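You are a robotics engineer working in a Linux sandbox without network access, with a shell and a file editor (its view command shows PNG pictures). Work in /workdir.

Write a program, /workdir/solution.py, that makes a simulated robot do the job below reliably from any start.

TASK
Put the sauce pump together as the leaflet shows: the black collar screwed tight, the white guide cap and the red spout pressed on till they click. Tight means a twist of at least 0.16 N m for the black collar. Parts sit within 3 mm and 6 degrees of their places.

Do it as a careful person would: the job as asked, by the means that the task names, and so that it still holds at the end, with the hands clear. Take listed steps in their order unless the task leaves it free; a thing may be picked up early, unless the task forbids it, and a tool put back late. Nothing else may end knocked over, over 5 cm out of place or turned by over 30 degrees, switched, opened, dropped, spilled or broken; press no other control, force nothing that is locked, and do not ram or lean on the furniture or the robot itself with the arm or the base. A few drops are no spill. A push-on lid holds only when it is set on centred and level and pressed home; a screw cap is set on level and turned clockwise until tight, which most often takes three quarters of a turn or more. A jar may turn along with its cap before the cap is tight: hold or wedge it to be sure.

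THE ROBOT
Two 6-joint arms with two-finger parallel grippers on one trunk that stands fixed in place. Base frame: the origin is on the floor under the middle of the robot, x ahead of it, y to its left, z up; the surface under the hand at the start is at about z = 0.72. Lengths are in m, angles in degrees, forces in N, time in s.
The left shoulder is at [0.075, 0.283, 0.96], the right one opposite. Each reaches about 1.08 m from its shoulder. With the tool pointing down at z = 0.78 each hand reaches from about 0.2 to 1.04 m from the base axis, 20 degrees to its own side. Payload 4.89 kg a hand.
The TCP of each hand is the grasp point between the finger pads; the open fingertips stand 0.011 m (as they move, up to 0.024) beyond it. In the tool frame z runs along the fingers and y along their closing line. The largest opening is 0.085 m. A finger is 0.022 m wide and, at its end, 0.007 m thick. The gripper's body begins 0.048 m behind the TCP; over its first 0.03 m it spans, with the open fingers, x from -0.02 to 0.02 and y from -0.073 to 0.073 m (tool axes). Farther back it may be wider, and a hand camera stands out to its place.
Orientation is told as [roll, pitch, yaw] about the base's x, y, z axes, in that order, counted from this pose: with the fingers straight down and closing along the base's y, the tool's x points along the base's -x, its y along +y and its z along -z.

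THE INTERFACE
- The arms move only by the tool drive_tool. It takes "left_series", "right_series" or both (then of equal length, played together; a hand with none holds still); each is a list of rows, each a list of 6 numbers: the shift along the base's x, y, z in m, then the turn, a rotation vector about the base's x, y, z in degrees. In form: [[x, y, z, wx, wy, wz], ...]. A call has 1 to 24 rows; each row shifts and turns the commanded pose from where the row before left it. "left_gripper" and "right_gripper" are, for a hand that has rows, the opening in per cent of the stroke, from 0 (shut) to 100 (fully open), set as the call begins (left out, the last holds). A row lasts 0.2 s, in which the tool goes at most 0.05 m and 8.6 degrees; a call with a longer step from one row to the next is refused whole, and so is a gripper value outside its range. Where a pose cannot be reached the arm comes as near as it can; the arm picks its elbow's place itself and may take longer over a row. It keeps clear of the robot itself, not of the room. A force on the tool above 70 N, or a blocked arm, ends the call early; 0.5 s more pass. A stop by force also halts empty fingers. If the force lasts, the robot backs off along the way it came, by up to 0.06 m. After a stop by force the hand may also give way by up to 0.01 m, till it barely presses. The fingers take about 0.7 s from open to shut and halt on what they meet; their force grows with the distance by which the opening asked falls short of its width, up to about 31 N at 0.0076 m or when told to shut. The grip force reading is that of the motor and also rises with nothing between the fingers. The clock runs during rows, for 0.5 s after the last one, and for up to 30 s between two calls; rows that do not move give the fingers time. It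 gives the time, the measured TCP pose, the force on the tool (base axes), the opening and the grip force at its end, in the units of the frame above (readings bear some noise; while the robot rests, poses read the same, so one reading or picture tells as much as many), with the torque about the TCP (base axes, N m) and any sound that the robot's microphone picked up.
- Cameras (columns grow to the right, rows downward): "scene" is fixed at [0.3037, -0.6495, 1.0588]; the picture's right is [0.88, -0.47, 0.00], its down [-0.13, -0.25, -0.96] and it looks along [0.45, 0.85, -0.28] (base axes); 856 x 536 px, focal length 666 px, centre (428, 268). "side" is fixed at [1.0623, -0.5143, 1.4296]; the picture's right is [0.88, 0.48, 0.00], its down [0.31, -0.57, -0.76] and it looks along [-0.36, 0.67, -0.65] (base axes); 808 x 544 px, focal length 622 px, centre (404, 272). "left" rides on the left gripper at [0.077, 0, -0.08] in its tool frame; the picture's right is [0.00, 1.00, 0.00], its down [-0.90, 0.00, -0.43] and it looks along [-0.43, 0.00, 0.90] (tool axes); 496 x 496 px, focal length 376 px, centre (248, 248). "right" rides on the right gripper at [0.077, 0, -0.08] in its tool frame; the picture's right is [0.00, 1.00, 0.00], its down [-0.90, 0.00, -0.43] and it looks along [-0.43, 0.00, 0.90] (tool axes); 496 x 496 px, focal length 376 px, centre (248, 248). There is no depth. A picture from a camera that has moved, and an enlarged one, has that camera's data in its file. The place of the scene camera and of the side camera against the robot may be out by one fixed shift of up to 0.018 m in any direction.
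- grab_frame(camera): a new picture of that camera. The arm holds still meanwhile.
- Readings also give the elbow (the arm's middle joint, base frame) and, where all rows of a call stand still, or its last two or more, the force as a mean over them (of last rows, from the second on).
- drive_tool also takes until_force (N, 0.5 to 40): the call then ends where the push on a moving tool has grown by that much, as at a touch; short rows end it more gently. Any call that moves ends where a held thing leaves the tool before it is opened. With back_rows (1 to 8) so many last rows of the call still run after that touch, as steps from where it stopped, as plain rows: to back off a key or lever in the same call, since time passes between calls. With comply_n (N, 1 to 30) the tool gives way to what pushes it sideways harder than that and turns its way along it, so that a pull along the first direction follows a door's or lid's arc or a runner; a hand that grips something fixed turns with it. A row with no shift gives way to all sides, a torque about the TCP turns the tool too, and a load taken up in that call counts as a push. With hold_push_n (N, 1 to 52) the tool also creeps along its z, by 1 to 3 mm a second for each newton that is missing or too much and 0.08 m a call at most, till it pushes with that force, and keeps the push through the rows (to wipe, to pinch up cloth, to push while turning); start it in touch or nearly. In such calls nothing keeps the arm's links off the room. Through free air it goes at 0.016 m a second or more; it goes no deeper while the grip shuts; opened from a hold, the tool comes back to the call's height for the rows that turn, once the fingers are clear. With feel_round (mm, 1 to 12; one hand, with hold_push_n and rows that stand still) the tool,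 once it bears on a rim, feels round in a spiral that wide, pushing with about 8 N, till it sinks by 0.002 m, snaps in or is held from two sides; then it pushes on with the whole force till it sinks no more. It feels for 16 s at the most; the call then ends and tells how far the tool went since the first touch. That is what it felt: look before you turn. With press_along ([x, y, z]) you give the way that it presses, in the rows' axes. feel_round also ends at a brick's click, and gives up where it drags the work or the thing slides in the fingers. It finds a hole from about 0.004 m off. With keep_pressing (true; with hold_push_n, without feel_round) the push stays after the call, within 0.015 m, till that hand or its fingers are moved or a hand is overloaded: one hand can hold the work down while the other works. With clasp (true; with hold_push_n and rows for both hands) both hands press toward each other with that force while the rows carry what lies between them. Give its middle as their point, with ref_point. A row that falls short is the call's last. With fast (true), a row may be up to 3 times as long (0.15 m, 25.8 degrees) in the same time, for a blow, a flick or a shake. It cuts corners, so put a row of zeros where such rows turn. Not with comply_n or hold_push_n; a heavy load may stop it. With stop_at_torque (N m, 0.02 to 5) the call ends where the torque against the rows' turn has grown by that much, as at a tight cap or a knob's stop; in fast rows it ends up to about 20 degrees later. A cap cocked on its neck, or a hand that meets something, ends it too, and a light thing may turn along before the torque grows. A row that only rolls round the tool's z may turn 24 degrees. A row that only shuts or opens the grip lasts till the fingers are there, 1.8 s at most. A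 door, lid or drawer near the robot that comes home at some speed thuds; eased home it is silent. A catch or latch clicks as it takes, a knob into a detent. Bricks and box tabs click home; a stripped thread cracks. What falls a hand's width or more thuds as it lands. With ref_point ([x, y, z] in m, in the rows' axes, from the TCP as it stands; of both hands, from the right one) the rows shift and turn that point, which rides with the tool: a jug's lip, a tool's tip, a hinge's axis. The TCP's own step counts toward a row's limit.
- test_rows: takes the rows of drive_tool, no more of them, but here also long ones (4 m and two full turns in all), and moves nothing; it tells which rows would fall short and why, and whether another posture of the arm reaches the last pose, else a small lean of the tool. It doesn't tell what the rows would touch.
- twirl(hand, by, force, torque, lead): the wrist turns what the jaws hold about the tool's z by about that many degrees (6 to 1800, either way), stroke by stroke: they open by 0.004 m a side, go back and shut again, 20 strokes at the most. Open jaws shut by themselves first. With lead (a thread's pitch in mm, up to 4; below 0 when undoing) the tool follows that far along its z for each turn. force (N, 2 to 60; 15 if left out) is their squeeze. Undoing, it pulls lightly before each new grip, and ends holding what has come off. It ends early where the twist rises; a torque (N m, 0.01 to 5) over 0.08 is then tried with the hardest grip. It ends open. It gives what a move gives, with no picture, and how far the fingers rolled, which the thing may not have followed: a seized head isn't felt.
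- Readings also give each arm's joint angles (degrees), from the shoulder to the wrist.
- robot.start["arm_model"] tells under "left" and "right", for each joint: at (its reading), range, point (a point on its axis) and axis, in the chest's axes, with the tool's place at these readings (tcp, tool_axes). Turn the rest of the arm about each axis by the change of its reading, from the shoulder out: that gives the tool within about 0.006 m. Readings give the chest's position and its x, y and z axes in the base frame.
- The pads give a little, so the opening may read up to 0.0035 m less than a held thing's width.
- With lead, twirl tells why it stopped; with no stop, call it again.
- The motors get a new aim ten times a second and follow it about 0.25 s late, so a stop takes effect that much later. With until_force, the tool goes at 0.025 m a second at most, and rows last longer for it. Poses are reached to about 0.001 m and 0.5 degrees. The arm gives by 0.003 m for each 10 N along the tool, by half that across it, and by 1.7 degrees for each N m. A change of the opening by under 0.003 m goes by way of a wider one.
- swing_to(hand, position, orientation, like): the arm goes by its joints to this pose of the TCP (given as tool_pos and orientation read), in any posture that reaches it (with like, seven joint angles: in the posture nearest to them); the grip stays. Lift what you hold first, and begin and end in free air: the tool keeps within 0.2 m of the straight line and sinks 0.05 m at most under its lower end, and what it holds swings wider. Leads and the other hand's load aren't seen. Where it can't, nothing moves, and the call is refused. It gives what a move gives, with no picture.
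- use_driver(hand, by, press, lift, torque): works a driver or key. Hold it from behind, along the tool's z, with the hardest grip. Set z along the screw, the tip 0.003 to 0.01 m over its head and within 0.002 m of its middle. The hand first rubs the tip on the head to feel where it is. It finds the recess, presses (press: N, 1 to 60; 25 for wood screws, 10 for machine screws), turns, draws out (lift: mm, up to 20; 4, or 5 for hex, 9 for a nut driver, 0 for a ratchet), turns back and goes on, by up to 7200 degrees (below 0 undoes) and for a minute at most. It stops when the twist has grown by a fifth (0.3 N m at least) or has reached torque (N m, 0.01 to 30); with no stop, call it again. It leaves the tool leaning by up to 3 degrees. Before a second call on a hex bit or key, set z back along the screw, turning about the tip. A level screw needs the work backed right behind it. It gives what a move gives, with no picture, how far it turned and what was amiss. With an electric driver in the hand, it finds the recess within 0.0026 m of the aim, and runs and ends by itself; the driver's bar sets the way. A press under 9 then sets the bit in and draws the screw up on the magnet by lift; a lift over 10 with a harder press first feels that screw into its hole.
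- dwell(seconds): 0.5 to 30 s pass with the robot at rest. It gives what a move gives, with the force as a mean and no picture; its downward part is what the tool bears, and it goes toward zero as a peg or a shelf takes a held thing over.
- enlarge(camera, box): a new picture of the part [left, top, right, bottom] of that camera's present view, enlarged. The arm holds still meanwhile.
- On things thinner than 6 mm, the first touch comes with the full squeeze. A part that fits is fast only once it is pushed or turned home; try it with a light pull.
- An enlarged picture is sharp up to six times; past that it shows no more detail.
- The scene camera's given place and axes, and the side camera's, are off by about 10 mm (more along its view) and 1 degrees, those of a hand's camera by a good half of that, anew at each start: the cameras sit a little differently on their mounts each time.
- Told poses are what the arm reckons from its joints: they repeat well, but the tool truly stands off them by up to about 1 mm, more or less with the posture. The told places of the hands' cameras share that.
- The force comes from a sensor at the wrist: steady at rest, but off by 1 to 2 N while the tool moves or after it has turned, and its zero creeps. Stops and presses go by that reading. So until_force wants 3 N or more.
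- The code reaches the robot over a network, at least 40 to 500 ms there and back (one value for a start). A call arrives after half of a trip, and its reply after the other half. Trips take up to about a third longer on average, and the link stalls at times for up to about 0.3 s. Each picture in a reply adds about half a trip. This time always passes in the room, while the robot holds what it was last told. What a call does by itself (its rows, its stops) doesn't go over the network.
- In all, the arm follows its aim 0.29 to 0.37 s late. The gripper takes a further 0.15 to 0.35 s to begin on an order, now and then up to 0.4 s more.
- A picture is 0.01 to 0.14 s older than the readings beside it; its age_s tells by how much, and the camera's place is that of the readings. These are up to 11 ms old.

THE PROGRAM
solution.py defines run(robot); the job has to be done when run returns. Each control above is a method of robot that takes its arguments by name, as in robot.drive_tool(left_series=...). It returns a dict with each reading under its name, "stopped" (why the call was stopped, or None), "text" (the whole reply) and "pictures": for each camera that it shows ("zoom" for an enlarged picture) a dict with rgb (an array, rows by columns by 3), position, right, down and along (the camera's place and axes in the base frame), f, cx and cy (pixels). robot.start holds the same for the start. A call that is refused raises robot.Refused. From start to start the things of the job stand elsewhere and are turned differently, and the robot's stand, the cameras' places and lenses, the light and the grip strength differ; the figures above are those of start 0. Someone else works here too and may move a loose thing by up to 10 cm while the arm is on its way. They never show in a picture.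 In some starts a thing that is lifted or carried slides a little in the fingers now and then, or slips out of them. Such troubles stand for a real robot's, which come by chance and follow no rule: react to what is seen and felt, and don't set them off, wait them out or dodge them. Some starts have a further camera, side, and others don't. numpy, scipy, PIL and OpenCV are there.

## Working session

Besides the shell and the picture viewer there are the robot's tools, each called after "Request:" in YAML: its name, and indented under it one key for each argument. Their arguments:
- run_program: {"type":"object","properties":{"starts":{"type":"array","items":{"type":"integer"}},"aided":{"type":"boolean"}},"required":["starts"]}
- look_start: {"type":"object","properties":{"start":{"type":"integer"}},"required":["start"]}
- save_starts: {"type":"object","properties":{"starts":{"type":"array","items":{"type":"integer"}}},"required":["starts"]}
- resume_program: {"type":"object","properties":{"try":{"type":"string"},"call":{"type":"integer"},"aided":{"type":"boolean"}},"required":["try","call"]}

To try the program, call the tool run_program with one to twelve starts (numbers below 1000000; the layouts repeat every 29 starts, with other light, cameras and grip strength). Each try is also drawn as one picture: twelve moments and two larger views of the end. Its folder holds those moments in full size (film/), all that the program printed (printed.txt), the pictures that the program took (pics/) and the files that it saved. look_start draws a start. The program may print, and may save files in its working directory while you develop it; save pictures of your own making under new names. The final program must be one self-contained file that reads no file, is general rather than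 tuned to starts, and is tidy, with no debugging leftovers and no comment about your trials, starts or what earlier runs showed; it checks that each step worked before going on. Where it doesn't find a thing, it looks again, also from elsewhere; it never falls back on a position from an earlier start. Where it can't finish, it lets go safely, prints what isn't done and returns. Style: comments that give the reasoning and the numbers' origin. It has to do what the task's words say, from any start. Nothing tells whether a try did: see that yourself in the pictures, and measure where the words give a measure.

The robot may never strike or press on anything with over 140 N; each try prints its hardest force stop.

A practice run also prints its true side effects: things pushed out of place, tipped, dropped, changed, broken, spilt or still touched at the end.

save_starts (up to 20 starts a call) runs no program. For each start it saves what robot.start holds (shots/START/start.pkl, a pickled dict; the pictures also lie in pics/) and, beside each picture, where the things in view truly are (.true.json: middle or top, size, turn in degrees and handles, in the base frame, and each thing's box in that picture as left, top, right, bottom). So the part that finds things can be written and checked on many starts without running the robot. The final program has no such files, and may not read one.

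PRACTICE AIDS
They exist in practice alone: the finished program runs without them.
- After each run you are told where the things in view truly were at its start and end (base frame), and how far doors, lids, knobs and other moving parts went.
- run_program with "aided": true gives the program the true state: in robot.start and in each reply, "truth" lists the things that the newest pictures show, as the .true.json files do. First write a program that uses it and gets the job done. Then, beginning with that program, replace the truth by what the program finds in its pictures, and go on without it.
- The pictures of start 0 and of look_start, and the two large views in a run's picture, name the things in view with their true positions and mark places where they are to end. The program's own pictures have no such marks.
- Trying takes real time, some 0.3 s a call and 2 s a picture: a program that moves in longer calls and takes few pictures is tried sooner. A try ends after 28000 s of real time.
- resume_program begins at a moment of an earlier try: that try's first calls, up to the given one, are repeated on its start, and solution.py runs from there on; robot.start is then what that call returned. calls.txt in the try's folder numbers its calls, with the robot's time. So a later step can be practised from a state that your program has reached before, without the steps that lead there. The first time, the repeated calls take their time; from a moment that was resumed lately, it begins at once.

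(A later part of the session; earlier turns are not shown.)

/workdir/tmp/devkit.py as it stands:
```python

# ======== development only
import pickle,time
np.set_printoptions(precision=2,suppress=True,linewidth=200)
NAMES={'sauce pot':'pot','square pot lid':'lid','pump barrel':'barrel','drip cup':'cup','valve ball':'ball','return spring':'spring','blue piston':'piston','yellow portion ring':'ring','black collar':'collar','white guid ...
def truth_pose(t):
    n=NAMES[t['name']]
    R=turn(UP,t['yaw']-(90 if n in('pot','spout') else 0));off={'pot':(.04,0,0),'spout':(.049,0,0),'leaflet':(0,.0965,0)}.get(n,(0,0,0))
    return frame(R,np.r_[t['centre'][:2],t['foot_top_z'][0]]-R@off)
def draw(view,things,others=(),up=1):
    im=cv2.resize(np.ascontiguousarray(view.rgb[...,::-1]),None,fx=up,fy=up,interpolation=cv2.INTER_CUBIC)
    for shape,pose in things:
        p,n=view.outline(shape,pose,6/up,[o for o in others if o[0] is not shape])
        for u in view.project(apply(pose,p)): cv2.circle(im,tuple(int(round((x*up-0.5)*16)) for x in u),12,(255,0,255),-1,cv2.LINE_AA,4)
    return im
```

```bash
cd /workdir; cat src/h_job.py
```

```text
# ---------------------------------------------------------------- the job

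LOOK = 0.055        # a part is halted this far over its mate, so that the camera sees both
STAGING = 3.0       # the cost of setting a part down on the way, to grip it anew
SURE = 0.4          # a right fit has half or more of its edges borne out, a wrong one a third at most
# Where a part that has caught is tried next, in mm along and across the camera's view, which tells depth least well.
PECKS = [(0, 0), (-1, 0), (1, 0), (0, 0.8), (0, -0.8), (-2.2, 0), (2.2, 0), (0, 0)]
PARK = {"left": (0.42, 0.42, 1.1), "right": (0.42, -0.42, 1.1)}
# Places, leans and rolls from which the hand cameras see the whole table, each spot from several sides.
OUTLOOKS = {
    "left": [((0.52, 0.36, 1.12), -10, 35), ((0.66, 0.16, 1.1), 0, 15), ((0.8, 0.42, 1.1), -5, 0),
             ((0.94, 0.46, 1.08), 35, -150), ((0.92, 0.16, 1.08), 35, 150)],
    "right": [((0.4, 0.0, 1.12), -15, -40), ((0.5, -0.22, 1.1), -10, -25), ((0.78, -0.18, 1.1), 0, -15),
              ((0.7, -0.08, 1.1), 15, 150)],
}
# Until the things are found, anything up to the leaflet's height may stand anywhere.
UNKNOWN = (Shape([Box((0.3, -1, 0), (2, 1, TABLE + 0.27))]), np.eye(4))


class Plan(NamedTuple):
    cost: float
    arm: Arm
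    tool: np.ndarray
    opening: float
    direct: bool        # whether the part can be fitted from this grip


def level_freedom(name):
    """How far off the pose of a thing may be that stands level at a known height."""
    return [0.003, 0.003, 0, 0, 0, 2 * (name not in STEPS or STEPS[name].period > 0)]


def back_off(tool, way):
    return tool @ frame(origin=(0, 0, -way))


class Job:
    def __init__(self, robot):
        self.robot = robot
        self.arms = [Arm(robot, "left"), Arm(robot, "right")]
        self.poses = {}         # where each thing is, but for the one in a hand
        self.doubts = {name: [] for name in SHAPES}
        self.lookouts = {}      # for each part offered to the pump: the arm, and a pose to look at it from
        self.fast = set()       # parts that have clicked or been screwed, and must not be pulled at
        self.fitted = []
        self.table = None
        self.surveys = 0

    # -------- moving about

    def things(self, *without):
        return [(SHAPES[name], pose) for name, pose in self.poses.items() if name not in without]

    def other(self, arm):
        return self.arms[arm is self.arms[0]]

    def obstacles(self, arm, *without):
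        """What an arm has to keep clear of while the other one is parked."""
        other = self.other(arm)
        return self.things(*without) + [TRUNK, (other.body(other.facing(PARK[other.hand])), np.eye(4))]

    def go(self, arm, goal, opening=None):
        other = self.other(arm)
        things = self.things() + [TRUNK, (other.body(other.pose), np.eye(4))] + [UNKNOWN] * ("leaflet" not in self.poses)
        arm.follow(route(arm, goal, things, arm.opening if opening is None else opening), opening=opening)
        if np.linalg.norm(difference(arm.pose, goal)[:3]) > 0.005:
            raise Trouble(f"the {arm.hand} hand fell short of its goal")

    @staticmethod
    def is_parked(arm):
        return np.linalg.norm(arm.pose[:3, 3] - PARK[arm.hand]) < 0.01

    def park(self, arm):
        if not self.is_parked(arm):
            self.go(arm, arm.facing(PARK[arm.hand]))

    def travel(self, arm, goal, opening=None):
        self.park(self.other(arm))
        self.go(arm, goal, opening)

    # -------- finding and measuring

    def calibrate(self):
        for arm in self.arms:
            arm.calibrate()
            for outlook in OUTLOOKS[arm.hand]:      # the pads may need another background to show well
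                if arm.mount_share < 0.8:
                    self.travel(arm, arm.facing(*outlook), 0.085)
                    arm.calibrate()

    def survey(self):
        """Looks over the table, each time from somewhat other places, and finds all things anew."""
        aside = 0.04 * heading(137 * self.surveys) * (self.surveys > 0)
        self.surveys += 1
        cameras = []
        for arm in sorted(self.arms, key=self.is_parked):
            cameras.append([])
            for position, lean, roll in OUTLOOKS[arm.hand]:
                try:
                    self.travel(arm, arm.facing(position + aside, lean, roll), None if arm.load else 0.085)
                    cameras[-1].append(arm.look())
                except NoWay:
                    continue
        search, earlier, self.poses = Search(cameras), self.poses, {}
        self.table = search.table
        for name in COLOURS:
            if name not in {*self.fitted, *self.fast, *(arm.load for arm in self.arms)}:
                pose = search.find(name, earlier.get(name), self.doubts[name])
                if pose is None and name not in STEPS:
                    pose = earlier.get(name)
                if pose is not None:
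                    self.poses[name] = pose
                if pose is not None and name == "pot":
                    self.move_pump(pose)
                search.know(self.things())

    def move_pump(self, pot):
        """Sets the pot's pose. What is fitted goes along with it."""
        self.poses["pot"] = pot
        for name in {*self.fitted, *self.fast}:
            self.poses[name] = self.place(name, STEPS[name].home)

    def fit(self, name, pose, views, freedom, span):
        """The pose near this one that the views bear out best, and how well."""
        shape = SHAPES[name]
        others = self.things(name) + [(SHAPES[arm.load], arm.pose @ arm.held) for arm in self.arms if arm.load not in (None, name)]
        fits = fit_widely(shape, pose, views, freedom, span, others) + [fit_pose(shape, pose, views, freedom, 0.0015, others)]
        # Of fits that are about as good, the one that is nearer to what was expected is the likelier.
        return max(fits, key=lambda fit: fit[1] - 10 * np.linalg.norm(apply(fit[0], shape.middle) - apply(pose, shape.middle)))

    def measure(self, name, pose, views, freedom, span):
        found, share = self.fit(name, pose, views, freedom, span)
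        if share < SURE:
            raise Unseen(f"the {name} is not where it was expected")
        return found

    def look_at(self, arm, name, pose, freedom, span):
        """The pose of a thing as an enlarged picture shows it."""
        return self.measure(name, pose, [arm.look(apply(pose, SHAPES[name].corners), span + 0.006)], freedom, span)

    def close_looks(self, name, views):
        """Arms and tool poses for a close look at a part, best first: unhindered, and unlike the views so far."""
        middle, way = apply(self.poses[name], SHAPES[name].middle), 0.17 + SHAPES[name].extent
        marks, looks = apply(self.poses[name], SHAPES[name].corners[::5]) + 0.002 * UP, []
        for arm in self.arms:
            # The part is to show near the middle of the picture, a little over the fingers.
            tools = np.array([arm.facing(middle, lean, roll) @ frame(origin=-apply(MOUNT, (0, -0.1 * way, way)))
                              for lean in range(-15, 61, 15) for roll in range(0, 360, 30)])
            costs, joints = rate(arm, tools, np.tile(-0.02 * UP, (len(tools), 1, 1)), hand_balls(0.085), self.obstacles(arm))
            costs += effort(arm.joints, joints) + 0.3 * (arm.hand == "right") + 2 * (bool(views) and self.is_parked(arm))
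            for cost, tool in zip(costs[np.isfinite(costs)], tools[np.isfinite(costs)]):
                eye = apply(tool, MOUNT[:3, 3])
                hidden = np.any([shape.hides(apply(inverse(at), marks), apply(inverse(at), eye)) for shape, at in self.things(name)], 0)
                apart = min([angle_between(eye - middle, view.eye - middle) for view in views] + [30])
                looks.append((cost + 5 * hidden.mean() + abs(angle_between(eye - middle, UP) - 28) / 20 - apart / 8, arm, tool))
        return [look[1:] for look in sorted(looks, key=lambda look: look[0])]

    def inspect(self, name):
        """Measures a loose part from close by and from two sides, which tells its height and its tilt."""
        pose, views = self.poses[name], []
        for _ in range(2):
            for arm, tool in self.close_looks(name, views)[:5]:
                try:
                    self.travel(arm, tool, 0.085)
                    views.append(arm.look(apply(pose, SHAPES[name].corners), 0.016))
                    break
                except NoWay:
                    continue
        try:
            pose = self.measure(name, pose, views, freedom_of(name), 0.01)
        except Unseen:
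            self.doubts[name].append(apply(pose, SHAPES[name].middle))
            raise
        upright = self.upright(name, pose)
        self.poses[name] = pose if upright is None else self.fit(name, upright, views, level_freedom(name), 0.002)[0]

    def upright(self, name, pose):
        """A part that is nearly upright on the table or a board stands there exactly: that pose, or None."""
        corners = apply(pose, SHAPES[name].corners)
        over = np.c_[corners[:, :2], np.full(len(corners), TABLE + PLATE / 2), np.zeros(len(corners))]
        levels = TABLE + PLATE * (clearance(over[:, None], self.things(*STEPS)) < 0)
        level = levels[np.argmin(np.abs(levels - pose[2, 3]))]
        leaning = np.degrees(PLATE / np.ptp(SHAPES[name].corners[:, 0]))      # as it would on a board's edge
        if angle_between(pose[:3, 2], UP) < min(0.6 * leaning, 6) and abs(pose[2, 3] - level) < 0.005:
            return frame(turn(UP, bearing(pose[:3, 0])), np.r_[pose[:2, 3], level])
        return None

    def measure_load(self, arm):
        """Measures the held part; tells whether it has slid or swung in the fingers."""
        name, before = arm.load, arm.pose @ arm.held
        freedom = np.array([0.003, 0.003, 0.003, *[4 * (name != "ball")] * 2, 3 * bool(STEPS[name].period)])
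        try:
            pose = self.look_at(arm, name, before, freedom, 0.007)
        except Unseen:
            pose = self.look_at(arm, name, before, 3 * freedom, 0.018)
        arm.held = inverse(arm.pose) @ pose
        return np.linalg.norm(pose[:3, 3] - before[:3, 3]) > 0.003 or angle_between(pose[:3, 2], before[:3, 2]) > 3

    def measure_pump(self, arm):
        """Measures the pump in the very posture for fitting the held part, so that the arm's own error
        drops out. Returns how far the rod's tip leans aside, if the part goes over it."""
        step = STEPS[arm.load]
        pose, mouth = self.poses[step.mate], self.place(arm.load, step.entry)[:3, 3]
        around = np.vstack([apply(pose, SHAPES[step.mate].corners), mouth])
        views = [arm.look(np.clip(around, mouth - 0.08, mouth + 0.08), 0.012)]
        found = self.measure(step.mate, pose, views, level_freedom(step.mate), 0.005)
        self.move_pump(found @ inverse(pose) @ self.poses["pot"])
        if step.entry != ROD_TIP:
            return np.zeros(3)
        piston = self.poses["piston"]       # its short head lets the rod lean
        found = self.measure("piston", piston, views, [0.0005, 0.0005, 0, 3, 3, 0], 0.004)
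        return apply(found, UP * 0.08) - apply(piston, UP * 0.08)

    # -------- choosing grips and places

    def place(self, name, height=None):
        """The pose of a part at this height over its place; by default where the hand lets go of it."""
        step = STEPS[name]
        return self.poses["pot"] @ frame(origin=(step.across, 0, step.home + step.drop if height is None else height))

    def spots(self, name, pose):
        """Level places with room around them, well within the left arm's reach, to set a part down on."""
        tops = height_map(self.things(name))
        radius = np.ptp(SHAPES[name].corners[:, 1]) / 2
        size = int(2 * (radius + 0.012) / CELL) + 1
        level = ndimage.maximum_filter(tops, size) == ndimage.minimum_filter(tops, size)
        room = ndimage.distance_transform_edt(tops < 0.009) * CELL - radius
        fit = level & (room > 0.025) & (ndimage.distance_transform_edt(self.table) * CELL > radius + 0.07)
        places = np.c_[CELLS[fit], TABLE + tops[fit]]
        reach = np.linalg.norm((places - self.arms[0].kinematics.base)[:, :2], axis=1)
        way = np.linalg.norm(places - self.poses["pot"][:3, 3], axis=1) + np.linalg.norm(places - pose[:3, 3], axis=1)
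        scores = np.minimum(room[fit], 0.1) - np.maximum(np.abs(reach - 0.62) - 0.15, 0) - 0.03 * way
        return [frame(origin=places[k]) for k in best_apart(scores, places, 0.08, 6)]

    def plan(self, name, staging=STAGING, without=()):
        """The cheapest way to pick a part up so that it can be fitted, or else be set down, upright if that can be."""
        step, pose = STEPS[name], self.poses[name]
        spins = TURNS + (0 if step.period else bearing(pose[2, :3]))        # the first has the fingers close level
        alike = (TURNS[:, None] - TURNS) % (step.period or 15) == 0
        spots, best = self.spots(name, pose), None
        aims = {"fit": 0, "stand": staging, **({"lay": staging + 8} if pose[2, 2] < 0.7 and name in LYING else {})}
        choices = [(cost + extra, aim, held, arm) for cost, fits, held in holds(name) for aim, extra in aims.items()
                   if fits or aim != "fit" for arm in self.arms]
        things = {arm: self.obstacles(arm, name, *without) for arm in self.arms}
        for cost, aim, held, arm in sorted(choices, key=lambda choice: choice[0]):
            if best and cost >= best.cost - 0.5:
                break
            tools = spun(pose, spins) @ inverse(held)
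            narrow, joints = rate_picks(arm, name, tools, pose, 0.008, things[arm])
            if not np.isfinite(narrow).any():
                continue
            wide = rate_picks(arm, name, tools, pose, 0.016, things[arm])[0]
            total = cost + np.minimum(wide, narrow + 1.5) + effort(arm.joints, joints)
            for target in {"fit": [self.place(name)], "stand": spots, "lay": []}[aim]:
                rise = step.entry - step.home - step.drop + LOOK if aim == "fit" else HOVER
                places, ends = rate_places(arm, name, spun(target, spins) @ inverse(held), rise, things[arm])
                onward = np.where(alike | (aim != "fit"), places + effort(joints[:, None], ends), np.inf).min(1)
                if np.isfinite(total + onward).any():
                    break
            total += 0 if aim == "lay" else onward
            k = np.argmin(total)
            if total[k] < (best.cost if best else np.inf):
                best = Plan(total[k], arm, tools[k], step.width + (0.016 if wide[k] < narrow[k] + 1.5 else 0.008), aim == "fit")
        return best

    def choose_place(self, arm, targets, period, rise):
        """Of these poses for the held part, turned about the vertical by any multiple of the period, the handiest."""
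        things = self.obstacles(arm)
        for target in targets:
            poses = np.array([frame(turn(UP, angle) @ target[:3, :3], target[:3, 3]) for angle in range(0, 360, period)])
< truncated lines 273-294 >
...name].append(apply(self.poses[name], SHAPES[name].middle))
        raise Trouble(f"no hand can get at the {name}")

    def pick(self, name, plan):
        arm, width = plan.arm, STEPS[name].width
        held = inverse(plan.tool) @ self.poses[name]
        self.travel(arm, back_off(plan.tool, HOVER), plan.opening)
        # A last look from here takes out the arm's own error, and tells if the part has been moved meanwhile.
        before = self.poses[name]
        self.poses[name] = self.look_at(arm, name, before, [0.002, 0.002, 0.001 * (before[2, 2] < 0.9999), 0, 0, 0], 0.005)
        tool = self.poses[name] @ inverse(held)
        arm.move(back_off(tool, 0.045))
        if arm.touch(tool):
            arm.move(back_off(arm.pose, HOVER))
            raise Trouble(f"the fingers met something on their way to the {name}")
        arm.open_to(width - 0.008)      # 7.6 mm short of the width gives the full squeeze
        if abs(arm.opening - width) > 0.004:
            arm.open_to(plan.opening)
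            arm.move(back_off(arm.pose, HOVER))
            raise Trouble(f"the fingers missed the {name}")
        arm.load, arm.held = name, inverse(arm.pose) @ self.poses.pop(name)
        on_axis = apply(arm.held, UP * apply(inverse(arm.held), (0, 0, 0.01))[2])
        arm.held[1, 3] -= on_axis[1]    # the fingers centre what they close on
        self.doubts[name] = []
        arm.lift(0.02, 0.007)
        over = inverse(self.poses["pot"]) @ arm.pose @ arm.held
        if np.hypot(*over[:2, 3]) < 0.03:       # it was taken off the pump
            arm.lift(max(STEPS[name].entry + 0.02 - over[2, 3], 0))

    def let_go(self, arm):
        name = arm.load
        self.poses[name] = arm.pose @ arm.held
        arm.release(STEPS[name].width + 0.01)
        arm.lift(HOVER)

    def set_down(self, arm):
        name, now = arm.load, arm.pose @ arm.held
        targets = self.spots(name, now)
        if name in LYING and now[2, 2] < 0.7:
            level = align(now[:3, 2], now[:3, 2] * [1, 1, 0]) @ now[:3, :3]
            targets += [frame(level, spot[:3, 3] + UP * LYING[name] - level @ SHAPES[name].middle) for spot in targets]
        pose = self.choose_place(arm, targets, 15, HOVER)
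        self.travel(arm, shifted(pose, UP * 0.03) @ inverse(arm.held))
        try:
            self.measure_load(arm)
        except Unseen:
            pass        # the touch will tell when it is down
        if not arm.touch(shifted(pose, UP * 0.006) @ inverse(arm.held)):
            arm.touch(shifted(pose, -UP * 0.012) @ inverse(arm.held), 3.5, 0.0015)
        self.let_go(arm)

    def fetch(self, name):
        """Gets a part into a hand in a grip that serves for fitting it; returns that arm."""
        for moves in range(4):
            for arm in self.arms:
                if arm.load:
                    self.set_down(arm)
            if name not in self.poses:
                raise Trouble(f"the {name} is nowhere to be seen")
            self.inspect(name)
            plan = self.plan(name, STAGING * (1 + 3 * moves))
            if not plan:
                self.make_room(name)
                continue
            self.pick(name, plan)
            if plan.direct:
                return plan.arm
        raise Trouble(f"the {name} cannot be held the right way")

    def hindrances(self):
        """For how many parts the pot stands badly: too far for a hand to come from straight above, or in their way."""
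        collar = self.place("collar", STEPS["collar"].entry + LOOK + 0.03)[:3, 3]
        count = int(all(arm.kinematics.margin(arm.kinematics.solve(arm.facing(collar)))[0] < 6 for arm in self.arms))
        for name in STEPS:
            if name in self.poses and np.linalg.norm(self.poses[name][:3, 3] - self.poses["pot"][:3, 3]) < 0.22:
                others = [other for other in STEPS if other != name]
                count += not self.plan(name, 0, others) and bool(self.plan(name, 0, others + ["pot"]))
        return count

    def draw_pot_near(self):
        """If the pot stands badly, draws it by one of its walls a little way to where it stands better."""
        pot, arm, least, best = self.poses["pot"], self.arms[0], self.hindrances(), None
        inward = bearing(arm.kinematics.base - pot[:3, 3])
        outline, things = placed(pot, load_balls("pot", np.eye(4))) + (0, 0, 0.004, 0), self.things("pot")
        # Less than 5 cm, so that it is still in its place.
        for shift in [way * heading(inward + angle) for way in (0.042, 0.028) for angle in (0, 25, -25, 50, -50, 80, -80)]:
            if least and all(clearance(outline + np.r_[shift * share, 0], things) > 0.003 for share in (0.5, 1)):
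                self.poses["pot"] = shifted(pot, shift)
                count = self.hindrances()
                if count < least:
                    least, best = count, shift
        self.poses["pot"] = pot
        if best is None:
            return
        tools = np.array([pot @ frame(turn(UP, side)) @ frame(origin=(along, 0.0585, 0.108))
                          @ frame(turn([0, 1, 0], lean) @ turn(UP, flip) @ TOOL_DOWN)
                          for side in range(0, 360, 90) for along in (0, -0.02, 0.02) for lean in (0, -15, 15) for flip in (0, 180)])
        ways = np.tile([0.02 * UP, HOVER * UP, best, best + HOVER * UP], (len(tools), 1, 1))
        costs, joints = rate(arm, tools, ways, hand_balls(0.025, 0.003), self.obstacles(arm, "pot"))
        # A pull through the pot's middle does not turn it.
        costs += effort(arm.joints, joints) + 50 * np.abs(np.cross(tools[:, :3, 3] - pot[:3, 3], unit(best))[:, 2])
        if np.isfinite(costs).any():
            self.drag(arm, tools[np.argmin(costs)], best)

    def drag(self, arm, tool, shift):
        wall = inverse(self.poses["pot"]) @ tool
        self.travel(arm, shifted(tool, UP * 0.1), 0.025)
        self.poses["pot"] = self.look_at(arm, "pot", self.poses["pot"], level_freedom("pot"), 0.005)
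        tool = self.poses["pot"] @ wall
        arm.move(shifted(tool, UP * 0.03))
        if not arm.touch(tool):
            arm.open_to(0)
            arm.move(shifted(tool, shift), 0.004)
            arm.open_to(0.025)
            self.poses["pot"] = arm.pose @ inverse(wall)
        arm.lift(0.1)
        self.poses["pot"] = self.look_at(arm, "pot", self.poses["pot"], np.multiply(level_freedom("pot"), 2), 0.012)

    # -------- fitting

    def height(self, pose):
        return pose[2, 3] - self.poses["pot"][2, 3]

    def overlook(self, arm, tool):
        """The nearest pose to this one, going back from the camera's side, at which the held part hides little of its mate."""
        mate = STEPS[arm.load].mate
        tools = np.array([shifted(tool, -way * unit(tool[:3, 0] * (1, 1, 0))) for way in (0, 0.015, 0.03, 0.05, 0.07)])
        hand = np.vstack([hand_balls(arm.opening), load_balls(arm.load, arm.held)])
        able = np.isfinite(rate(arm, tools, np.tile(-0.01 * UP, (len(tools), 1, 1)), hand, self.obstacles(arm))[0])
        seen = able * [len(arm.preview(tool).outline(SHAPES[mate], self.poses[mate], 2, self.things(mate))[0]) for tool in tools]
        return tools[np.argmax(seen >= 0.8 * seen.max())]

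    def lower(self, arm, tool, depth):
        """Lowers the held part along tool(height); tells whether it has got to this depth."""
        name, step = arm.load, STEPS[arm.load]
        heights, end = [min(self.height(arm.pose @ arm.held), step.entry + LOOK)], depth - 0.004 * (not step.drop)
        while heights[-1] > end:
            # A stop takes effect 0.33 s late: at 1 mm a row that adds 5 N, which no part minds.
            ticklish = any(abs(heights[-1] - spot) < 0.009 for spot in (step.entry, step.entry - 0.015, depth))
            heights.append(max(heights[-1] - (0.001 if ticklish else 0.004), end))
        touched = arm.follow([tool(height) for height in heights], until_force=6)
        if name in CLICKING and "snap" not in arm.heard and self.height(arm.pose @ arm.held) < depth + 0.007:
            arm.touch(shifted(arm.aim, -UP * 0.012), 12, 0.001)     # from 22 N on, the fingers would slide
        if name in CLICKING and "snap" in arm.heard:
            return True
        if not touched or self.height(arm.pose @ arm.held) > depth + 0.003:
            self.measure_load(arm)
        return self.height(arm.pose @ arm.held) < depth + (0.0015 if name in CLICKING else 0.003)

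    def insert(self, arm):
        """Lines the held part up with the pump, lowers it into its place and lets go."""
        name, step = arm.load, STEPS[arm.load]
        depth = THREAD_START if name == "collar" else step.home + step.drop

        def tool(height):
            share = np.clip((height - step.entry + 0.04) / 0.025, 0, 1)     # a part on the rod draws it upright
            return shifted(self.place(name, height) @ spin, aside + share * lean) @ inverse(arm.held)

        aside = lean = np.zeros(3)
        for _ in range(3):
            pose = self.choose_place(arm, [self.place(name, depth)], step.period or 15, step.entry - depth + LOOK)
            spin = frame((inverse(self.place(name)) @ pose)[:3, :3])
            self.lookouts[name] = arm, inverse(self.poses["pot"]) @ shifted(tool(depth), UP * HOVER)
            self.travel(arm, self.overlook(arm, tool(step.entry + LOOK)))
            if not self.measure_load(arm):
                break
        lean = self.measure_pump(arm)
        arm.move(tool(step.entry + LOOK))
        along = unit(arm.pose[:3, 0] * (1, 1, 0))
        for x, y in PECKS:
            aside, arm.heard = (x * along + y * np.cross(UP, along)) / 1000, ""
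            if self.lower(arm, tool, depth):
                break
            arm.lift(0.006, 0.003)
        else:
            raise Trouble(f"the {name} does not go on")
        if name in CLICKING + ("collar",):
            self.fast.add(name)
        self.let_go(arm)

    def clasp_collar(self, arm, height):
        """Sets the open hand upright around the collar, whose foot is at this height."""
        width = STEPS["collar"].width
        axes = align(arm.aim[:3, 2], -UP) @ arm.aim[:3, :3]
        if arm.touch(frame(axes, self.place("collar", height + fingertip(width))[:3, 3]), opening=width + 0.013):
            raise Trouble("the fingers met something on their way to the collar")

    def screw(self):
        """Turns the collar until the twist has been reached twice running, each time with a new grip."""
        arm, rolled, stops = self.go_to_lookout("collar"), 0, 0
        start = self.height(self.poses["collar"])
        while stops < 2:
            if rolled > 2.5 * THREAD_TURN:
                raise Trouble("the collar does not get tight")
            # The hand creeps up while it twirls, so it is set back every two strokes.
            self.clasp_collar(arm, max(start - rolled / 360 * THREAD_PITCH / 1000, STEPS["collar"].home))
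            turned, tight = arm.twirl(60 if stops else 310)
            rolled, stops = rolled + max(turned, 30), (stops + 1) * tight
        arm.lift(HOVER)

    def go_to_lookout(self, name):
        arm, tool = self.lookouts[name]
        tool = self.poses["pot"] @ tool
        if STEPS[name].drop:        # the camera has to look straight down the barrel
            eye = self.place(name, STEPS[name].entry + 0.15)
            tools = spun(eye, TURNS) @ frame(TOOL_DOWN) @ frame(origin=-arm.mount[:3, 3])
            costs, joints = rate(arm, tools, np.tile(-0.01 * UP, (len(tools), 1, 1)), hand_balls(arm.opening), self.obstacles(arm))
            tool = tools[np.argmin(costs + effort(arm.joints, joints))]
        if np.linalg.norm(difference(arm.pose, tool)[:3]) > 0.015:
            self.travel(arm, tool, max(arm.opening, STEPS[name].width + 0.01))
        return arm

    def check(self, name):
        """Looks whether a part that has been let go sits in its place."""
        if any(arm.load for arm in self.arms):
            return False
        arm, step = self.go_to_lookout(name), STEPS[name]
        home = self.place(name, step.home)
        around = apply(home, SHAPES[name].corners)
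        around[:, 2] = np.maximum(around[:, 2], around[:, 2].max() - 0.05)
        freedom = [0.002, 0.002, 0.003, *[2 * (not step.drop)] * 2, 3 * bool(step.period)]
        try:
            self.poses[name] = self.measure(name, home, [arm.look(around, 0.012)], freedom, 0.008)
        except Unseen:
            return bool(step.drop)
        miss = difference(home, self.poses[name])
        return step.drop or np.linalg.norm(miss[:2]) < 0.003 and abs(miss[2]) < 0.003 and np.linalg.norm(miss[3:]) < 4

    def fit_part(self, name):
        # After trouble, a part that was being offered to the pump may have dropped into its place.
        if name not in self.fast and not (name in self.lookouts and self.check(name)):
            self.insert(self.fetch(name))
        if name == "collar":
            self.screw()
        if not self.check(name):
            raise Trouble(f"the {name} does not sit right")
        self.fitted.append(name)
        self.move_pump(self.poses["pot"])

    # -------- the whole

    def withdraw(self):
        """Takes the hands straight up out of whatever they were at."""
        for arm in self.arms:
            way = [pose for pose in straight(arm.aim, shifted(arm.aim, UP * (TABLE + 0.28 - arm.aim[2, 3])), 0.015)
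                   if pose[2, 3] > arm.aim[2, 3] and arm.kinematics.margin(arm.kinematics.solve(pose))[0] > 0]
            if way and not arm.load:
                arm.open_to(arm.opening + 0.008)
            arm.follow(way)

    def persist(self, what, action, *arguments):
        """Does a step; after trouble, looks over the table and tries again. Tells whether it got done."""
        for attempt in range(6):
            try:
                if attempt:
                    self.withdraw()
                    self.survey()
                action(*arguments)
                return True
            except Trouble as trouble:
                print(f"{what}: {trouble}")
        return False

    def prepare(self):
        if not self.surveys:
            self.calibrate()
            self.survey()
        if "pot" not in self.poses:
            raise Trouble("the pot is nowhere to be seen")
        self.draw_pot_near()

    def leave(self):
        for arm in self.arms:
            if arm.load:
                self.set_down(arm)
        for arm in sorted(self.arms, key=lambda arm: arm.pose[2, 3]):
            self.park(arm)

    def work(self):
        if self.persist("looking round", self.prepare):
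            for name in STEPS:
                if name not in self.fitted and not self.persist(name, self.fit_part, name):
                    break
        self.persist("leaving", self.leave)
        missing = [name for name in STEPS if name not in self.fitted]
        print("Not fitted: " + ", ".join(missing) if missing else "The pump is put together.")


def run(robot):
    Job(robot).work()
```

```bash
cd /workdir; cat tmp/devrun.py tmp/build.py tmp/tp.py tmp/dev.py tmp/r1.py
```

```text
# ======== logging harness
LOG=open('log.txt','w');TRUTH={};COUNT=[0];ROBOT=[None]
import builtins,traceback
def log(*a): builtins.print('#%d t%.0f'%(ROBOT[0].n,ROBOT[0].t),*a,file=LOG,flush=True)
def print(*a): builtins.print('#%d t%.0f'%(ROBOT[0].n,ROBOT[0].t),*a);log('PRINT',*a)
class Logged:
    def __init__(s,robot): s.robot=robot;s.start=robot.start;s.Refused=robot.Refused;s.n=0;s.t=0;ROBOT[0]=s
    def __getattr__(s,k):
        f=getattr(s.robot,k)
        def call(**a):
            r=f(**a);s.n+=1;s.t=r.get('t',s.t)
            if r.get('pictures'):
                for t in r.get('truth') or []: TRUTH[NAMES.get(t['name'],t['name'])]=dict(t,n=s.n)
            if k in('drive_tool','twirl','dwell'):
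                h='right' if 'right_series' in a or a.get('hand')=='right' else 'left'
                extra={x:y for x,y in r.items() if not x.startswith(('left_','right_','chest','left joints','right joints')) and x not in('t','text','truth','pictures') and not x.startswith('stopped in') and y}
                opt={x:(round(y,1) if isinstance(y,float) else y) for x,y in a.items() if not x.endswith('series')}
                log('   ',k[:5],h[0],len(a.get(h+'_series',[])),opt or '',r[h+'_tool_pos'],'F',r[h+'_ft_force'],'T',r[h+'_torque'],'o',r[h+'_opening'],{x:(y[:y.find(';')][-40:] if x=='stopped' and 'was asked' in y else y) for x,y in extra.items()} or '')
            return r
        return call
def wrapfit(f):
    def fit(self,name,pose,views,freedom,span,*a,**k):
        t0=time.process_time();p,share=f(self,name,pose,views,freedom,span,*a,**k);COUNT[0]+=1;tr=TRUTH.get(name);err=''
        if tr and tr['n']==self.robot.n:
            off={'pot':(.04,0,.0525),'spout':(.049,0,.0135)}.get(name,SHAPES[name].middle)
            err='ERR %s tilt %.0f true %s'%(((apply(p,off)-tr['centre'])*1e3).round(1),angle_between(p[:3,2],UP),tr['tilt'])
            if name in('pot','spout','lid'): err+=' yaw %.1f'%wrap(bearing(p[:3,0])-tr['yaw'],90)
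        log('FIT f%03d %s %s share %.2f moved'%(COUNT[0],sys._getframe(2).f_code.co_name,name,share),(difference(pose,p)*[1e3,1e3,1e3,1,1,1]).round(1),'at',(p[:3,3]*1000).round(1),err,'%.1fs'%(time.process_time()-t0))
        if views:
            ims=[cv2.resize(draw(v,[(SHAPES[name],p)],self.things(name)),(496,496)) for v in views]
            cv2.imwrite('f%03d_%s.jpg'%(COUNT[0],name),np.hstack(ims))
            pickle.dump(dict(name=name,pose=pose,found=p,share=share,freedom=freedom,span=span,truth=tr,poses=self.poses,loads=[(a.load,a.pose@a.held) for a in self.arms if a.load],
                views=[dict(tool=v.tool,pose=v.pose,f=v.f,centre=v.centre,rgb=cv2.imencode('.jpg',v.rgb,[1,95])[1],opening=v.opening) for v in views]),open('f%03d.pkl'%COUNT[0],'wb'))
        return p,share
    return fit
import sys
Job.fit=wrapfit(Job.fit)
def wraplook(f):
    def look(self,*a,**k):
        v=f(self,*a,**k);v.opening=self.opening;return v
    return look
Arm.look=wraplook(Arm.look)
def traced(name):
    f=getattr(Job,name)
    def g(self,*a,**k):
        if name=='fit_part': save(self,a[0]+str(self.robot.n))
        t0=time.process_time();r=f(self,*a,**k)
        if name=='plan':
            if sys._getframe(1).f_code.co_name=='fetch': log('PLAN',a[0],r and (r.arm.hand,'cost %.1f lean %.0f'%(r.cost,angle_between(-r.tool[:3,2],self.poses[a[0]][:3,2])),r.opening,r.direct),'%.1fs'%(time.process_time()-t0))
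        elif name=='survey':
            log('SURVEY %.0fs'%(time.process_time()-t0),{n:(None if n not in self.poses else ((apply(self.poses[n],{'pot':(.04,0,.0525),'spout':(.049,0,.0135)}.get(n,SHAPES[n].middle))-TRUTH[n]['centre'])*1e3).round().astype(int).tolist() if n in TRUTH else self.poses[n][:3,3].round(3).tolist()) for n in SHAPES if n!='leaflet'})
        elif name=='calibrate': log('CAL',[round(x.mount_share,2) for x in self.arms])
        elif name=='fit_part': log('DONE',a[0],(difference(self.home(a[0]),self.poses[a[0]])*[1e3,1e3,1e3,1,1,1]).round(1))
        else: log(name.upper(),*[x for x in a if isinstance(x,str)])
        return r
    setattr(Job,name,g)
for n in('plan','survey','calibrate','fit_part','set_down','drag'): traced(n)
def save(job,tag):
    pickle.dump(dict(n=job.robot.n,model=MODEL,arms=[{k:v for k,v in vars(a).items() if k not in('robot','kinematics')} for a in job.arms],job={k:v for k,v in vars(job).items() if k not in('robot','arms')}),open('state_'+tag+'.pkl','wb'))
def run(robot):
    global MODEL
    robot=Logged(robot);state=globals().get('STATE')
    if state:
        MODEL=state['model'];robot.n=state['n'];robot.start={**MODEL,**robot.dwell(seconds=.5)}
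    else: MODEL={k:robot.start[k] for k in('arm_model','chest axes','chest position')}
    job=Job(robot)
    if state:
        vars(job).update(state['job']);job.prepare=lambda:None
        for a,d in zip(job.arms,state['arms']): vars(a).update(d)
    try: job.work()
    except Exception: traceback.print_exc(file=LOG);LOG.flush();raise
import sys,glob,base64
s=''.join(open(f).read() for f in sorted(glob.glob('/workdir/src/*.py')))
if len(sys.argv)>1:
    s+=open('/workdir/tmp/devkit.py').read()
    if len(sys.argv)>2: s+='\nimport base64\nSTATE=pickle.loads(base64.b64decode(%r))\n'%base64.b64encode(open(sys.argv[2],'rb').read()).decode()
    s+=open(sys.argv[1]).read()
open('/workdir/solution.py','w').write(s);compile(s,'solution.py','exec')
exec(open('tmp/dev.py').read())
class R: pass
def fake(s):
    r=R();r.start=pickle.load(open(f'/workdir/shots/{s}/start.pkl','rb'))
    job=Job(r);D=load(s);V=views(D,s,'survey')[:9];job.table=Search([V[0::2],V[1::2]]).table
    job.poses=pickle.load(open(f'data/p{s}.pkl','rb'));job.out=[]
    for n,tr in D['truth'].items():
        if NAMES.get(n)=='ball': job.poses['ball']=frame(origin=np.array(tr['centre'])-UP*.008)
        elif NAMES.get(n) in SHAPES and tr['tilt']==0: job.poses[NAMES[n]]=truth_pose(tr)
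        elif NAMES.get(n) in SHAPES and tr['tilt']<45:
            n=NAMES[n];best=None;c=np.array(tr['centre'])
            for a in range(0,360,15):
                Rm=turn(heading(a),tr['tilt'])@turn(UP,tr['yaw']-(90 if n=='spout' else 0));p=frame(Rm,c-Rm@SHAPES[n].middle)
                g=clearance(np.c_[apply(p,SHAPES[n].corners),np.zeros(len(SHAPES[n].corners))],[(SHAPES[b],job.poses[b]) for b in('parts board','lid board','pot')])
                if best is None or g>best[0]: best=(g,p)
            job.poses[n]=best[1]
    for arm in job.arms:
        def follow(poses,opening=None,arm=arm,**k):
            arm.pose=poses[-1];arm.joints=arm.kinematics.solve(arm.pose)[0];arm.opening=opening or arm.opening;job.rows+=len(poses)
            if not np.isfinite(arm.joints).all(): job.out.append('UNREACHABLE');arm.joints=arm.kinematics.home
            return False
        def open_to(o,arm=arm): arm.opening=o if arm.opening<o else o+.008
        def look(*a,arm=arm):
            v=R();v.eye=apply(arm.pose,MOUNT[:3,3]);return v
        arm.follow,arm.open_to,arm.look=follow,open_to,look
        arm.touch=lambda g,f=5,arm=arm:arm.move(g)
    job.fit=lambda name,pose,views,*a:(pose,1 if views else 0);job.rows=0
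    def pick(name,plan,pick=job.pick):
        job.out.append('%s%s%.0f/%.0f '%('' if name==job.cur else name+'>',plan.arm.hand[0],angle_between(-plan.tool[:3,2],job.poses[name][:3,2]),plan.cost));pick(name,plan)
    job.pick=pick
    def set_down(arm,f=job.set_down):
        n=arm.load;f(arm);p=job.poses[n];job.poses[n]=shifted(p,UP*.008)
    job.set_down=set_down
    return job
if __name__=='__main__':
  for s in map(int,sys.argv[1:]):
    job=fake(s);t=time.time()
    P,job.poses=job.poses,{}
    for arm in job.arms:
        for o in OUTLOOKS[arm.hand]:
            try: job.travel(arm,arm.facing(*o))
            except Trouble as e: job.out.append(f'outlook {o} {e}')
    job.poses=P
    if hasattr(job,'draw_pot_near'):
        job.drag=lambda arm,tool,shift:(job.out.append('DRAG%s '%(shift[:2]*1e3).round()),job.poses.__setitem__('pot',shifted(job.poses['pot'],shift)))
        job.draw_pot_near()
    for n in STEPS:
        job.out.append(n[:4]+':');job.cur=n;st=STEPS[n]
        try:
            arm=job.fetch(n);job.insert(arm,st.home+st.drop+.003*(not st.drop));job.let_go(arm);pose=job.poses[n]
        except Trouble as e:
            job.out.append('FAIL(%s)'%e);pose=job.place(n,st.home)
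            for arm in job.arms: arm.load=None;arm.follow([arm.facing(PARK[arm.hand])])
        job.poses[n]=shifted(pose,-UP*(job.height(pose)-st.home));job.fitted.append(n)
    print(s,''.join(job.out),job.rows,'%.0fs'%(time.time()-t),flush=True)
import glob,pickle,sys,time
for f in sorted(glob.glob('/workdir/src/*.py')): exec(compile(open(f).read(),f,'exec'))
sys.path.insert(0,'/workdir/tmp')
from mont import mont
np.set_printoptions(precision=2,suppress=True,linewidth=170)
def load(s):
    D=pickle.load(open(f'/workdir/data/s{s}.pkl','rb'))
    for v in D['views']: v['pic']['rgb']=cv2.imdecode(v['pic']['rgb'],1)
    return D
def draw(view,things,up=1,pix=4,others=()):
    im=cv2.resize(np.ascontiguousarray(view.rgb[...,::-1]),None,fx=up,fy=up,interpolation=cv2.INTER_CUBIC)
    for shape,pose in things:
        p,n=view.outline(shape,pose,pix,[o for o in others if o[0] is not shape])
        for u in view.project(apply(pose,p)):
            cv2.circle(im,tuple(int(round((x*up-0.5)*16)) for x in u),12,(255,0,255),-1,cv2.LINE_AA,4)
    return im
def fit_dims(make,P,free,inst,sig=0.001,reach=0.001,rounds=3,verbose=True):
    """inst: list of dict(views,pose,freedom,expected,others)"""
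    P=dict(P);P0=dict(P)
    for it in range(rounds):
        sh=make(P);shs=[make({**P,k:P[k]+1e-7}) for k in free]
        H=np.eye(len(free))/sig**2;g=np.array([P0[k]-P[k] for k in free])/sig**2;shares=[]
        for I in inst:
            I['pose'],I['share']=fit_pose(sh,I['pose'],I['views'],I['freedom'],reach,I.get('others',()),I['expected']);pose=I['pose'];shares.append(I['share'])
            J=[];r=[];w=[]
            for v in I['views']:
                pitch=4/v.scale(apply(pose,sh.middle));eye=apply(inverse(pose),v.eye)
                p,t=sh.edges(eye,pitch);pp=[s.edges(eye,pitch)[0] for s in shs]
                if any(len(x)!=len(p) for x in pp) or not len(p): continue
                uv=v.project(apply(pose,p));n=unit(v.project(apply(pose,p+1e-4*t))-uv)[:,::-1]*[1,-1]
                ok=v.sees(apply(pose,p),I.get('others',()));px=max(1.8,reach*(0.8 if it<rounds-1 else .4)*v.scale(apply(pose,sh.middle)))
                o,c=v.find_edges(uv,n,px)
                J.append(np.c_[np.array([np.sum((v.project(apply(pose,x))-uv)*n,1)/1e-7 for x in pp]).T,np.array([np.sum((v.project(apply(nudged(pose,s),p))-uv)*n,1)/1e-6 for s in np.eye(6)*1e-6]).T]);r.append(o);w.append(c*ok/(1+(o/px*1.5)**2)**2/9)
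            if not J: continue
            J,r,w=np.vstack(J),np.concatenate(r),np.concatenate(w);k=len(free)
            A=J.T@(J*w[:,None]);b=J.T@(r*w);st=1/np.maximum(np.r_[I['freedom'][:3],np.radians(I['freedom'][3:])],1e-7)**2
            gap=inverse(pose)@I['expected'];A[k:,k:]+=np.diag(st);b[k:]+=st*np.r_[gap[:3,3],Rotation.from_matrix(gap[:3,:3]).as_rotvec()]
            S=A[:k,k:]@np.linalg.inv(A[k:,k:]);H+=A[:k,:k]-S@A[k:,:k];g+=b[:k]-S@b[k:]
        d=np.linalg.solve(H,g)
        for k,x in zip(free,d): P[k]+=x
        if verbose and it in(0,rounds-2,rounds-1): print(it,{k:round(P[k]*1000,2) for k in free},'share %.2f min %.2f'%(np.median(shares),min(shares)))
    return P
import os
if os.path.exists('/workdir/data/mounts.pkl'): MOUNTS=pickle.load(open('/workdir/data/mounts.pkl','rb'))
FING=[(Shape([Box((-.013,s*.042,-.06),(.013,s*.07,.0115)) for s in(-1,1)]),np.eye(4))]
def views(D,s,kind):
    return [View(v['pic'],MOUNTS[s,v['hand']],fingers(.085)) for v in D['views'] if v['kind']==kind]
_draw0=draw
exec(open('/workdir/tmp/devkit.py').read());draw=_draw0
import json
def runview(path,mount,opening=None):
    j=json.load(open(path[:-4]+'.json'));j['rgb']=cv2.imread(path)[...,::-1].copy()
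    return View(j,mount,fingers(opening) if opening else [])
def loadfit(path):
    F=pickle.load(open(path,'rb'));V=[]
    for d in F['views']:
        mount=inverse(d['tool'])@d['pose'];nom=d['tool']@MOUNT
        v=View(dict(right=nom[:3,0],down=nom[:3,1],along=nom[:3,2],position=nom[:3,3],rgb=cv2.imdecode(d['rgb'],1),f=d['f'],cx=d['centre'][0],cy=d['centre'][1]),mount,fingers(d['opening']));v.mount=mount;V.append(v)
    F['views']=V;F['others']=[(SHAPES[n],p) for n,p in list(F['poses'].items())+F['loads'] if n!=F['name']]
    return F
def centre(n,p): return apply(p,{'pot':(.04,0,.0525),'spout':(.049,0,.0135)}.get(n,SHAPES[n].middle))
exec(open('tmp/dev.py').read())
cv2.setNumThreads(1)
def centre(n,p): return apply(p,{'pot':(.04,0,.0525),'spout':(.049,0,.0135),'leaflet':(0,.0965,.133)}.get(n,SHAPES[n].middle))
_fw=fit_widely;REC=[]
def fit_widely(*a):
    r=_fw(*a);REC.extend(r);return r
for s in map(int,sys.argv[1:]):
    D=load(s);V=views(D,s,'survey')[:9]
    T={NAMES[n]:t for n,t in D['truth'].items() if n in NAMES}
    t0=time.time();S=Search([V[0::2],V[1::2]]);P={};line=[]
    for n in COLOURS:
        REC.clear();p=S.find(n,None,[])
        if p is None: line.append(n+':NONE');continue
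        sc=[(sh+S.suits(n,q),sh,np.linalg.norm(centre(n,q)-centre(n,p))) for q,sh in REC];P[n]=p;S.know([(SHAPES[k],q) for k,q in P.items()])
        e=np.linalg.norm(centre(n,p)-T[n]['centre'])*1e3 if n in T else 0
        line.append('%s %.1f/%.1f%s'%(n[:4],max(x[0] for x in sc if x[2]<.002),max([x[0] for x in sc if x[2]>.012]+[0]),' BAD%.0f'%e if e>7 else ''))
    print(s,' '.join(line),'%.0fs'%(time.time()-t0),flush=True)
```

```bash
cd /workdir; sed -n 266,300p src/h_job.py; cat tmp/devkit.py; ls runs; ls runs/015_start3 | head -30; ls runs/015_start3/pics | wc -l
```

```text
        return best

    def choose_place(self, arm, targets, period, rise):
        """Of these poses for the held part, turned about the vertical by any multiple of the period, the handiest."""
        things = self.obstacles(arm)
        for target in targets:
            poses = np.array([frame(turn(UP, angle) @ target[:3, :3], target[:3, 3]) for angle in range(0, 360, period)])
            costs, joints = rate_places(arm, arm.load, poses @ inverse(arm.held), rise, things)
            if rise == HOVER:       # on the table, the part itself needs room too
                costs[clearance(placed(poses, load_balls(arm.load, np.eye(4))) + (0, 0, 0.007, 0), things) < 0] = np.inf
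            if np.isfinite(costs).any():
                return poses[np.argmin(costs + effort(arm.joints, joints))]
        raise Trouble(f"the {arm.hand} hand cannot put the {arm.load} down")

    # -------- handling

    def make_room(self, name):
        """Sets aside a loose part that keeps the hands from this one."""
        def distance(other):
            return np.linalg.norm(self.poses[other][:3, 3] - self.poses[name][:3, 3])

        for other in sorted(set(STEPS) & set(self.poses) - {name, *self.fitted}, key=distance):
            if distance(other) < 0.2 and self.plan(name, without=[other]):
                self.inspect(other)
                plan = self.plan(other, staging=0)
                if plan:
                    self.pick(other, plan)
                    return self.set_down(plan.arm)
        self.doubts[name].append(apply(self.poses[name], SHAPES[name].middle))
        raise Trouble(f"no hand can get at the {name}")

    def pick(self, name, plan):
        arm, width = plan.arm, STEPS[name].width
        held = inverse(plan.tool) @ self.poses[name]
        self.travel(arm, back_off(plan.tool, HOVER), plan.opening)

# ======== development only
import pickle,time
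np.set_printoptions(precision=2,suppress=True,linewidth=200)
NAMES={'sauce pot':'pot','square pot lid':'lid','pump barrel':'barrel','drip cup':'cup','valve ball':'ball','return spring':'spring','blue piston':'piston','yellow portion ring':'ring','black collar':'collar','white guide cap':'cap','red spout':'spout','pump parts board':'parts board','pot lid board':'lid board','leaflet':'leaflet'}
def truth_pose(t):
    n=NAMES[t['name']]
    R=turn(UP,t['yaw']-(90 if n in('pot','spout') else 0));off={'pot':(.04,0,0),'spout':(.049,0,0),'leaflet':(0,.0965,0)}.get(n,(0,0,0))
    return frame(R,np.r_[t['centre'][:2],t['foot_top_z'][0]]-R@off)
def draw(view,things,others=(),up=1):
    im=cv2.resize(np.ascontiguousarray(view.rgb[...,::-1]),None,fx=up,fy=up,interpolation=cv2.INTER_CUBIC)
    for shape,pose in things:
        p,n=view.outline(shape,pose,6/up,[o for o in others if o[0] is not shape])
        for u in view.project(apply(pose,p)): cv2.circle(im,tuple(int(round((x*up-0.5)*16)) for x in u),12,(255,0,255),-1,cv2.LINE_AA,4)
    return im
002_start0
003_start0
004_start0
005_start0
006_start0
006_start14
007_start1
007_start10
007_start11
007_start12
007_start2
007_start3
007_start4
007_start5
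007_start6
007_start7
007_start8
007_start9
008_start13
008_start15
008_start16
008_start17
008_start18
008_start19
009_start0
010_start0
011_start0
012_start0
013_start0
014_start0
015_start0
015_start1
015_start3
016_start0
calls.txt
f001.pkl
f001_lid.jpg
f002.pkl
f002_lid.jpg
f003.pkl
f003_pot.jpg
f004.pkl
f004_lid.jpg
f005.pkl
f005_pot.jpg
f006.pkl
f006_lid.jpg
f007.pkl
f007_lid.jpg
f008.pkl
f008_lid.jpg
f009.pkl
f009_pot.jpg
f010.pkl
f010_lid.jpg
f011.pkl
f011_lid.jpg
f012.pkl
f012_barrel.jpg
f013.pkl
f013_barrel.jpg
f014.pkl
f014_barrel.jpg
f015.pkl
262
```

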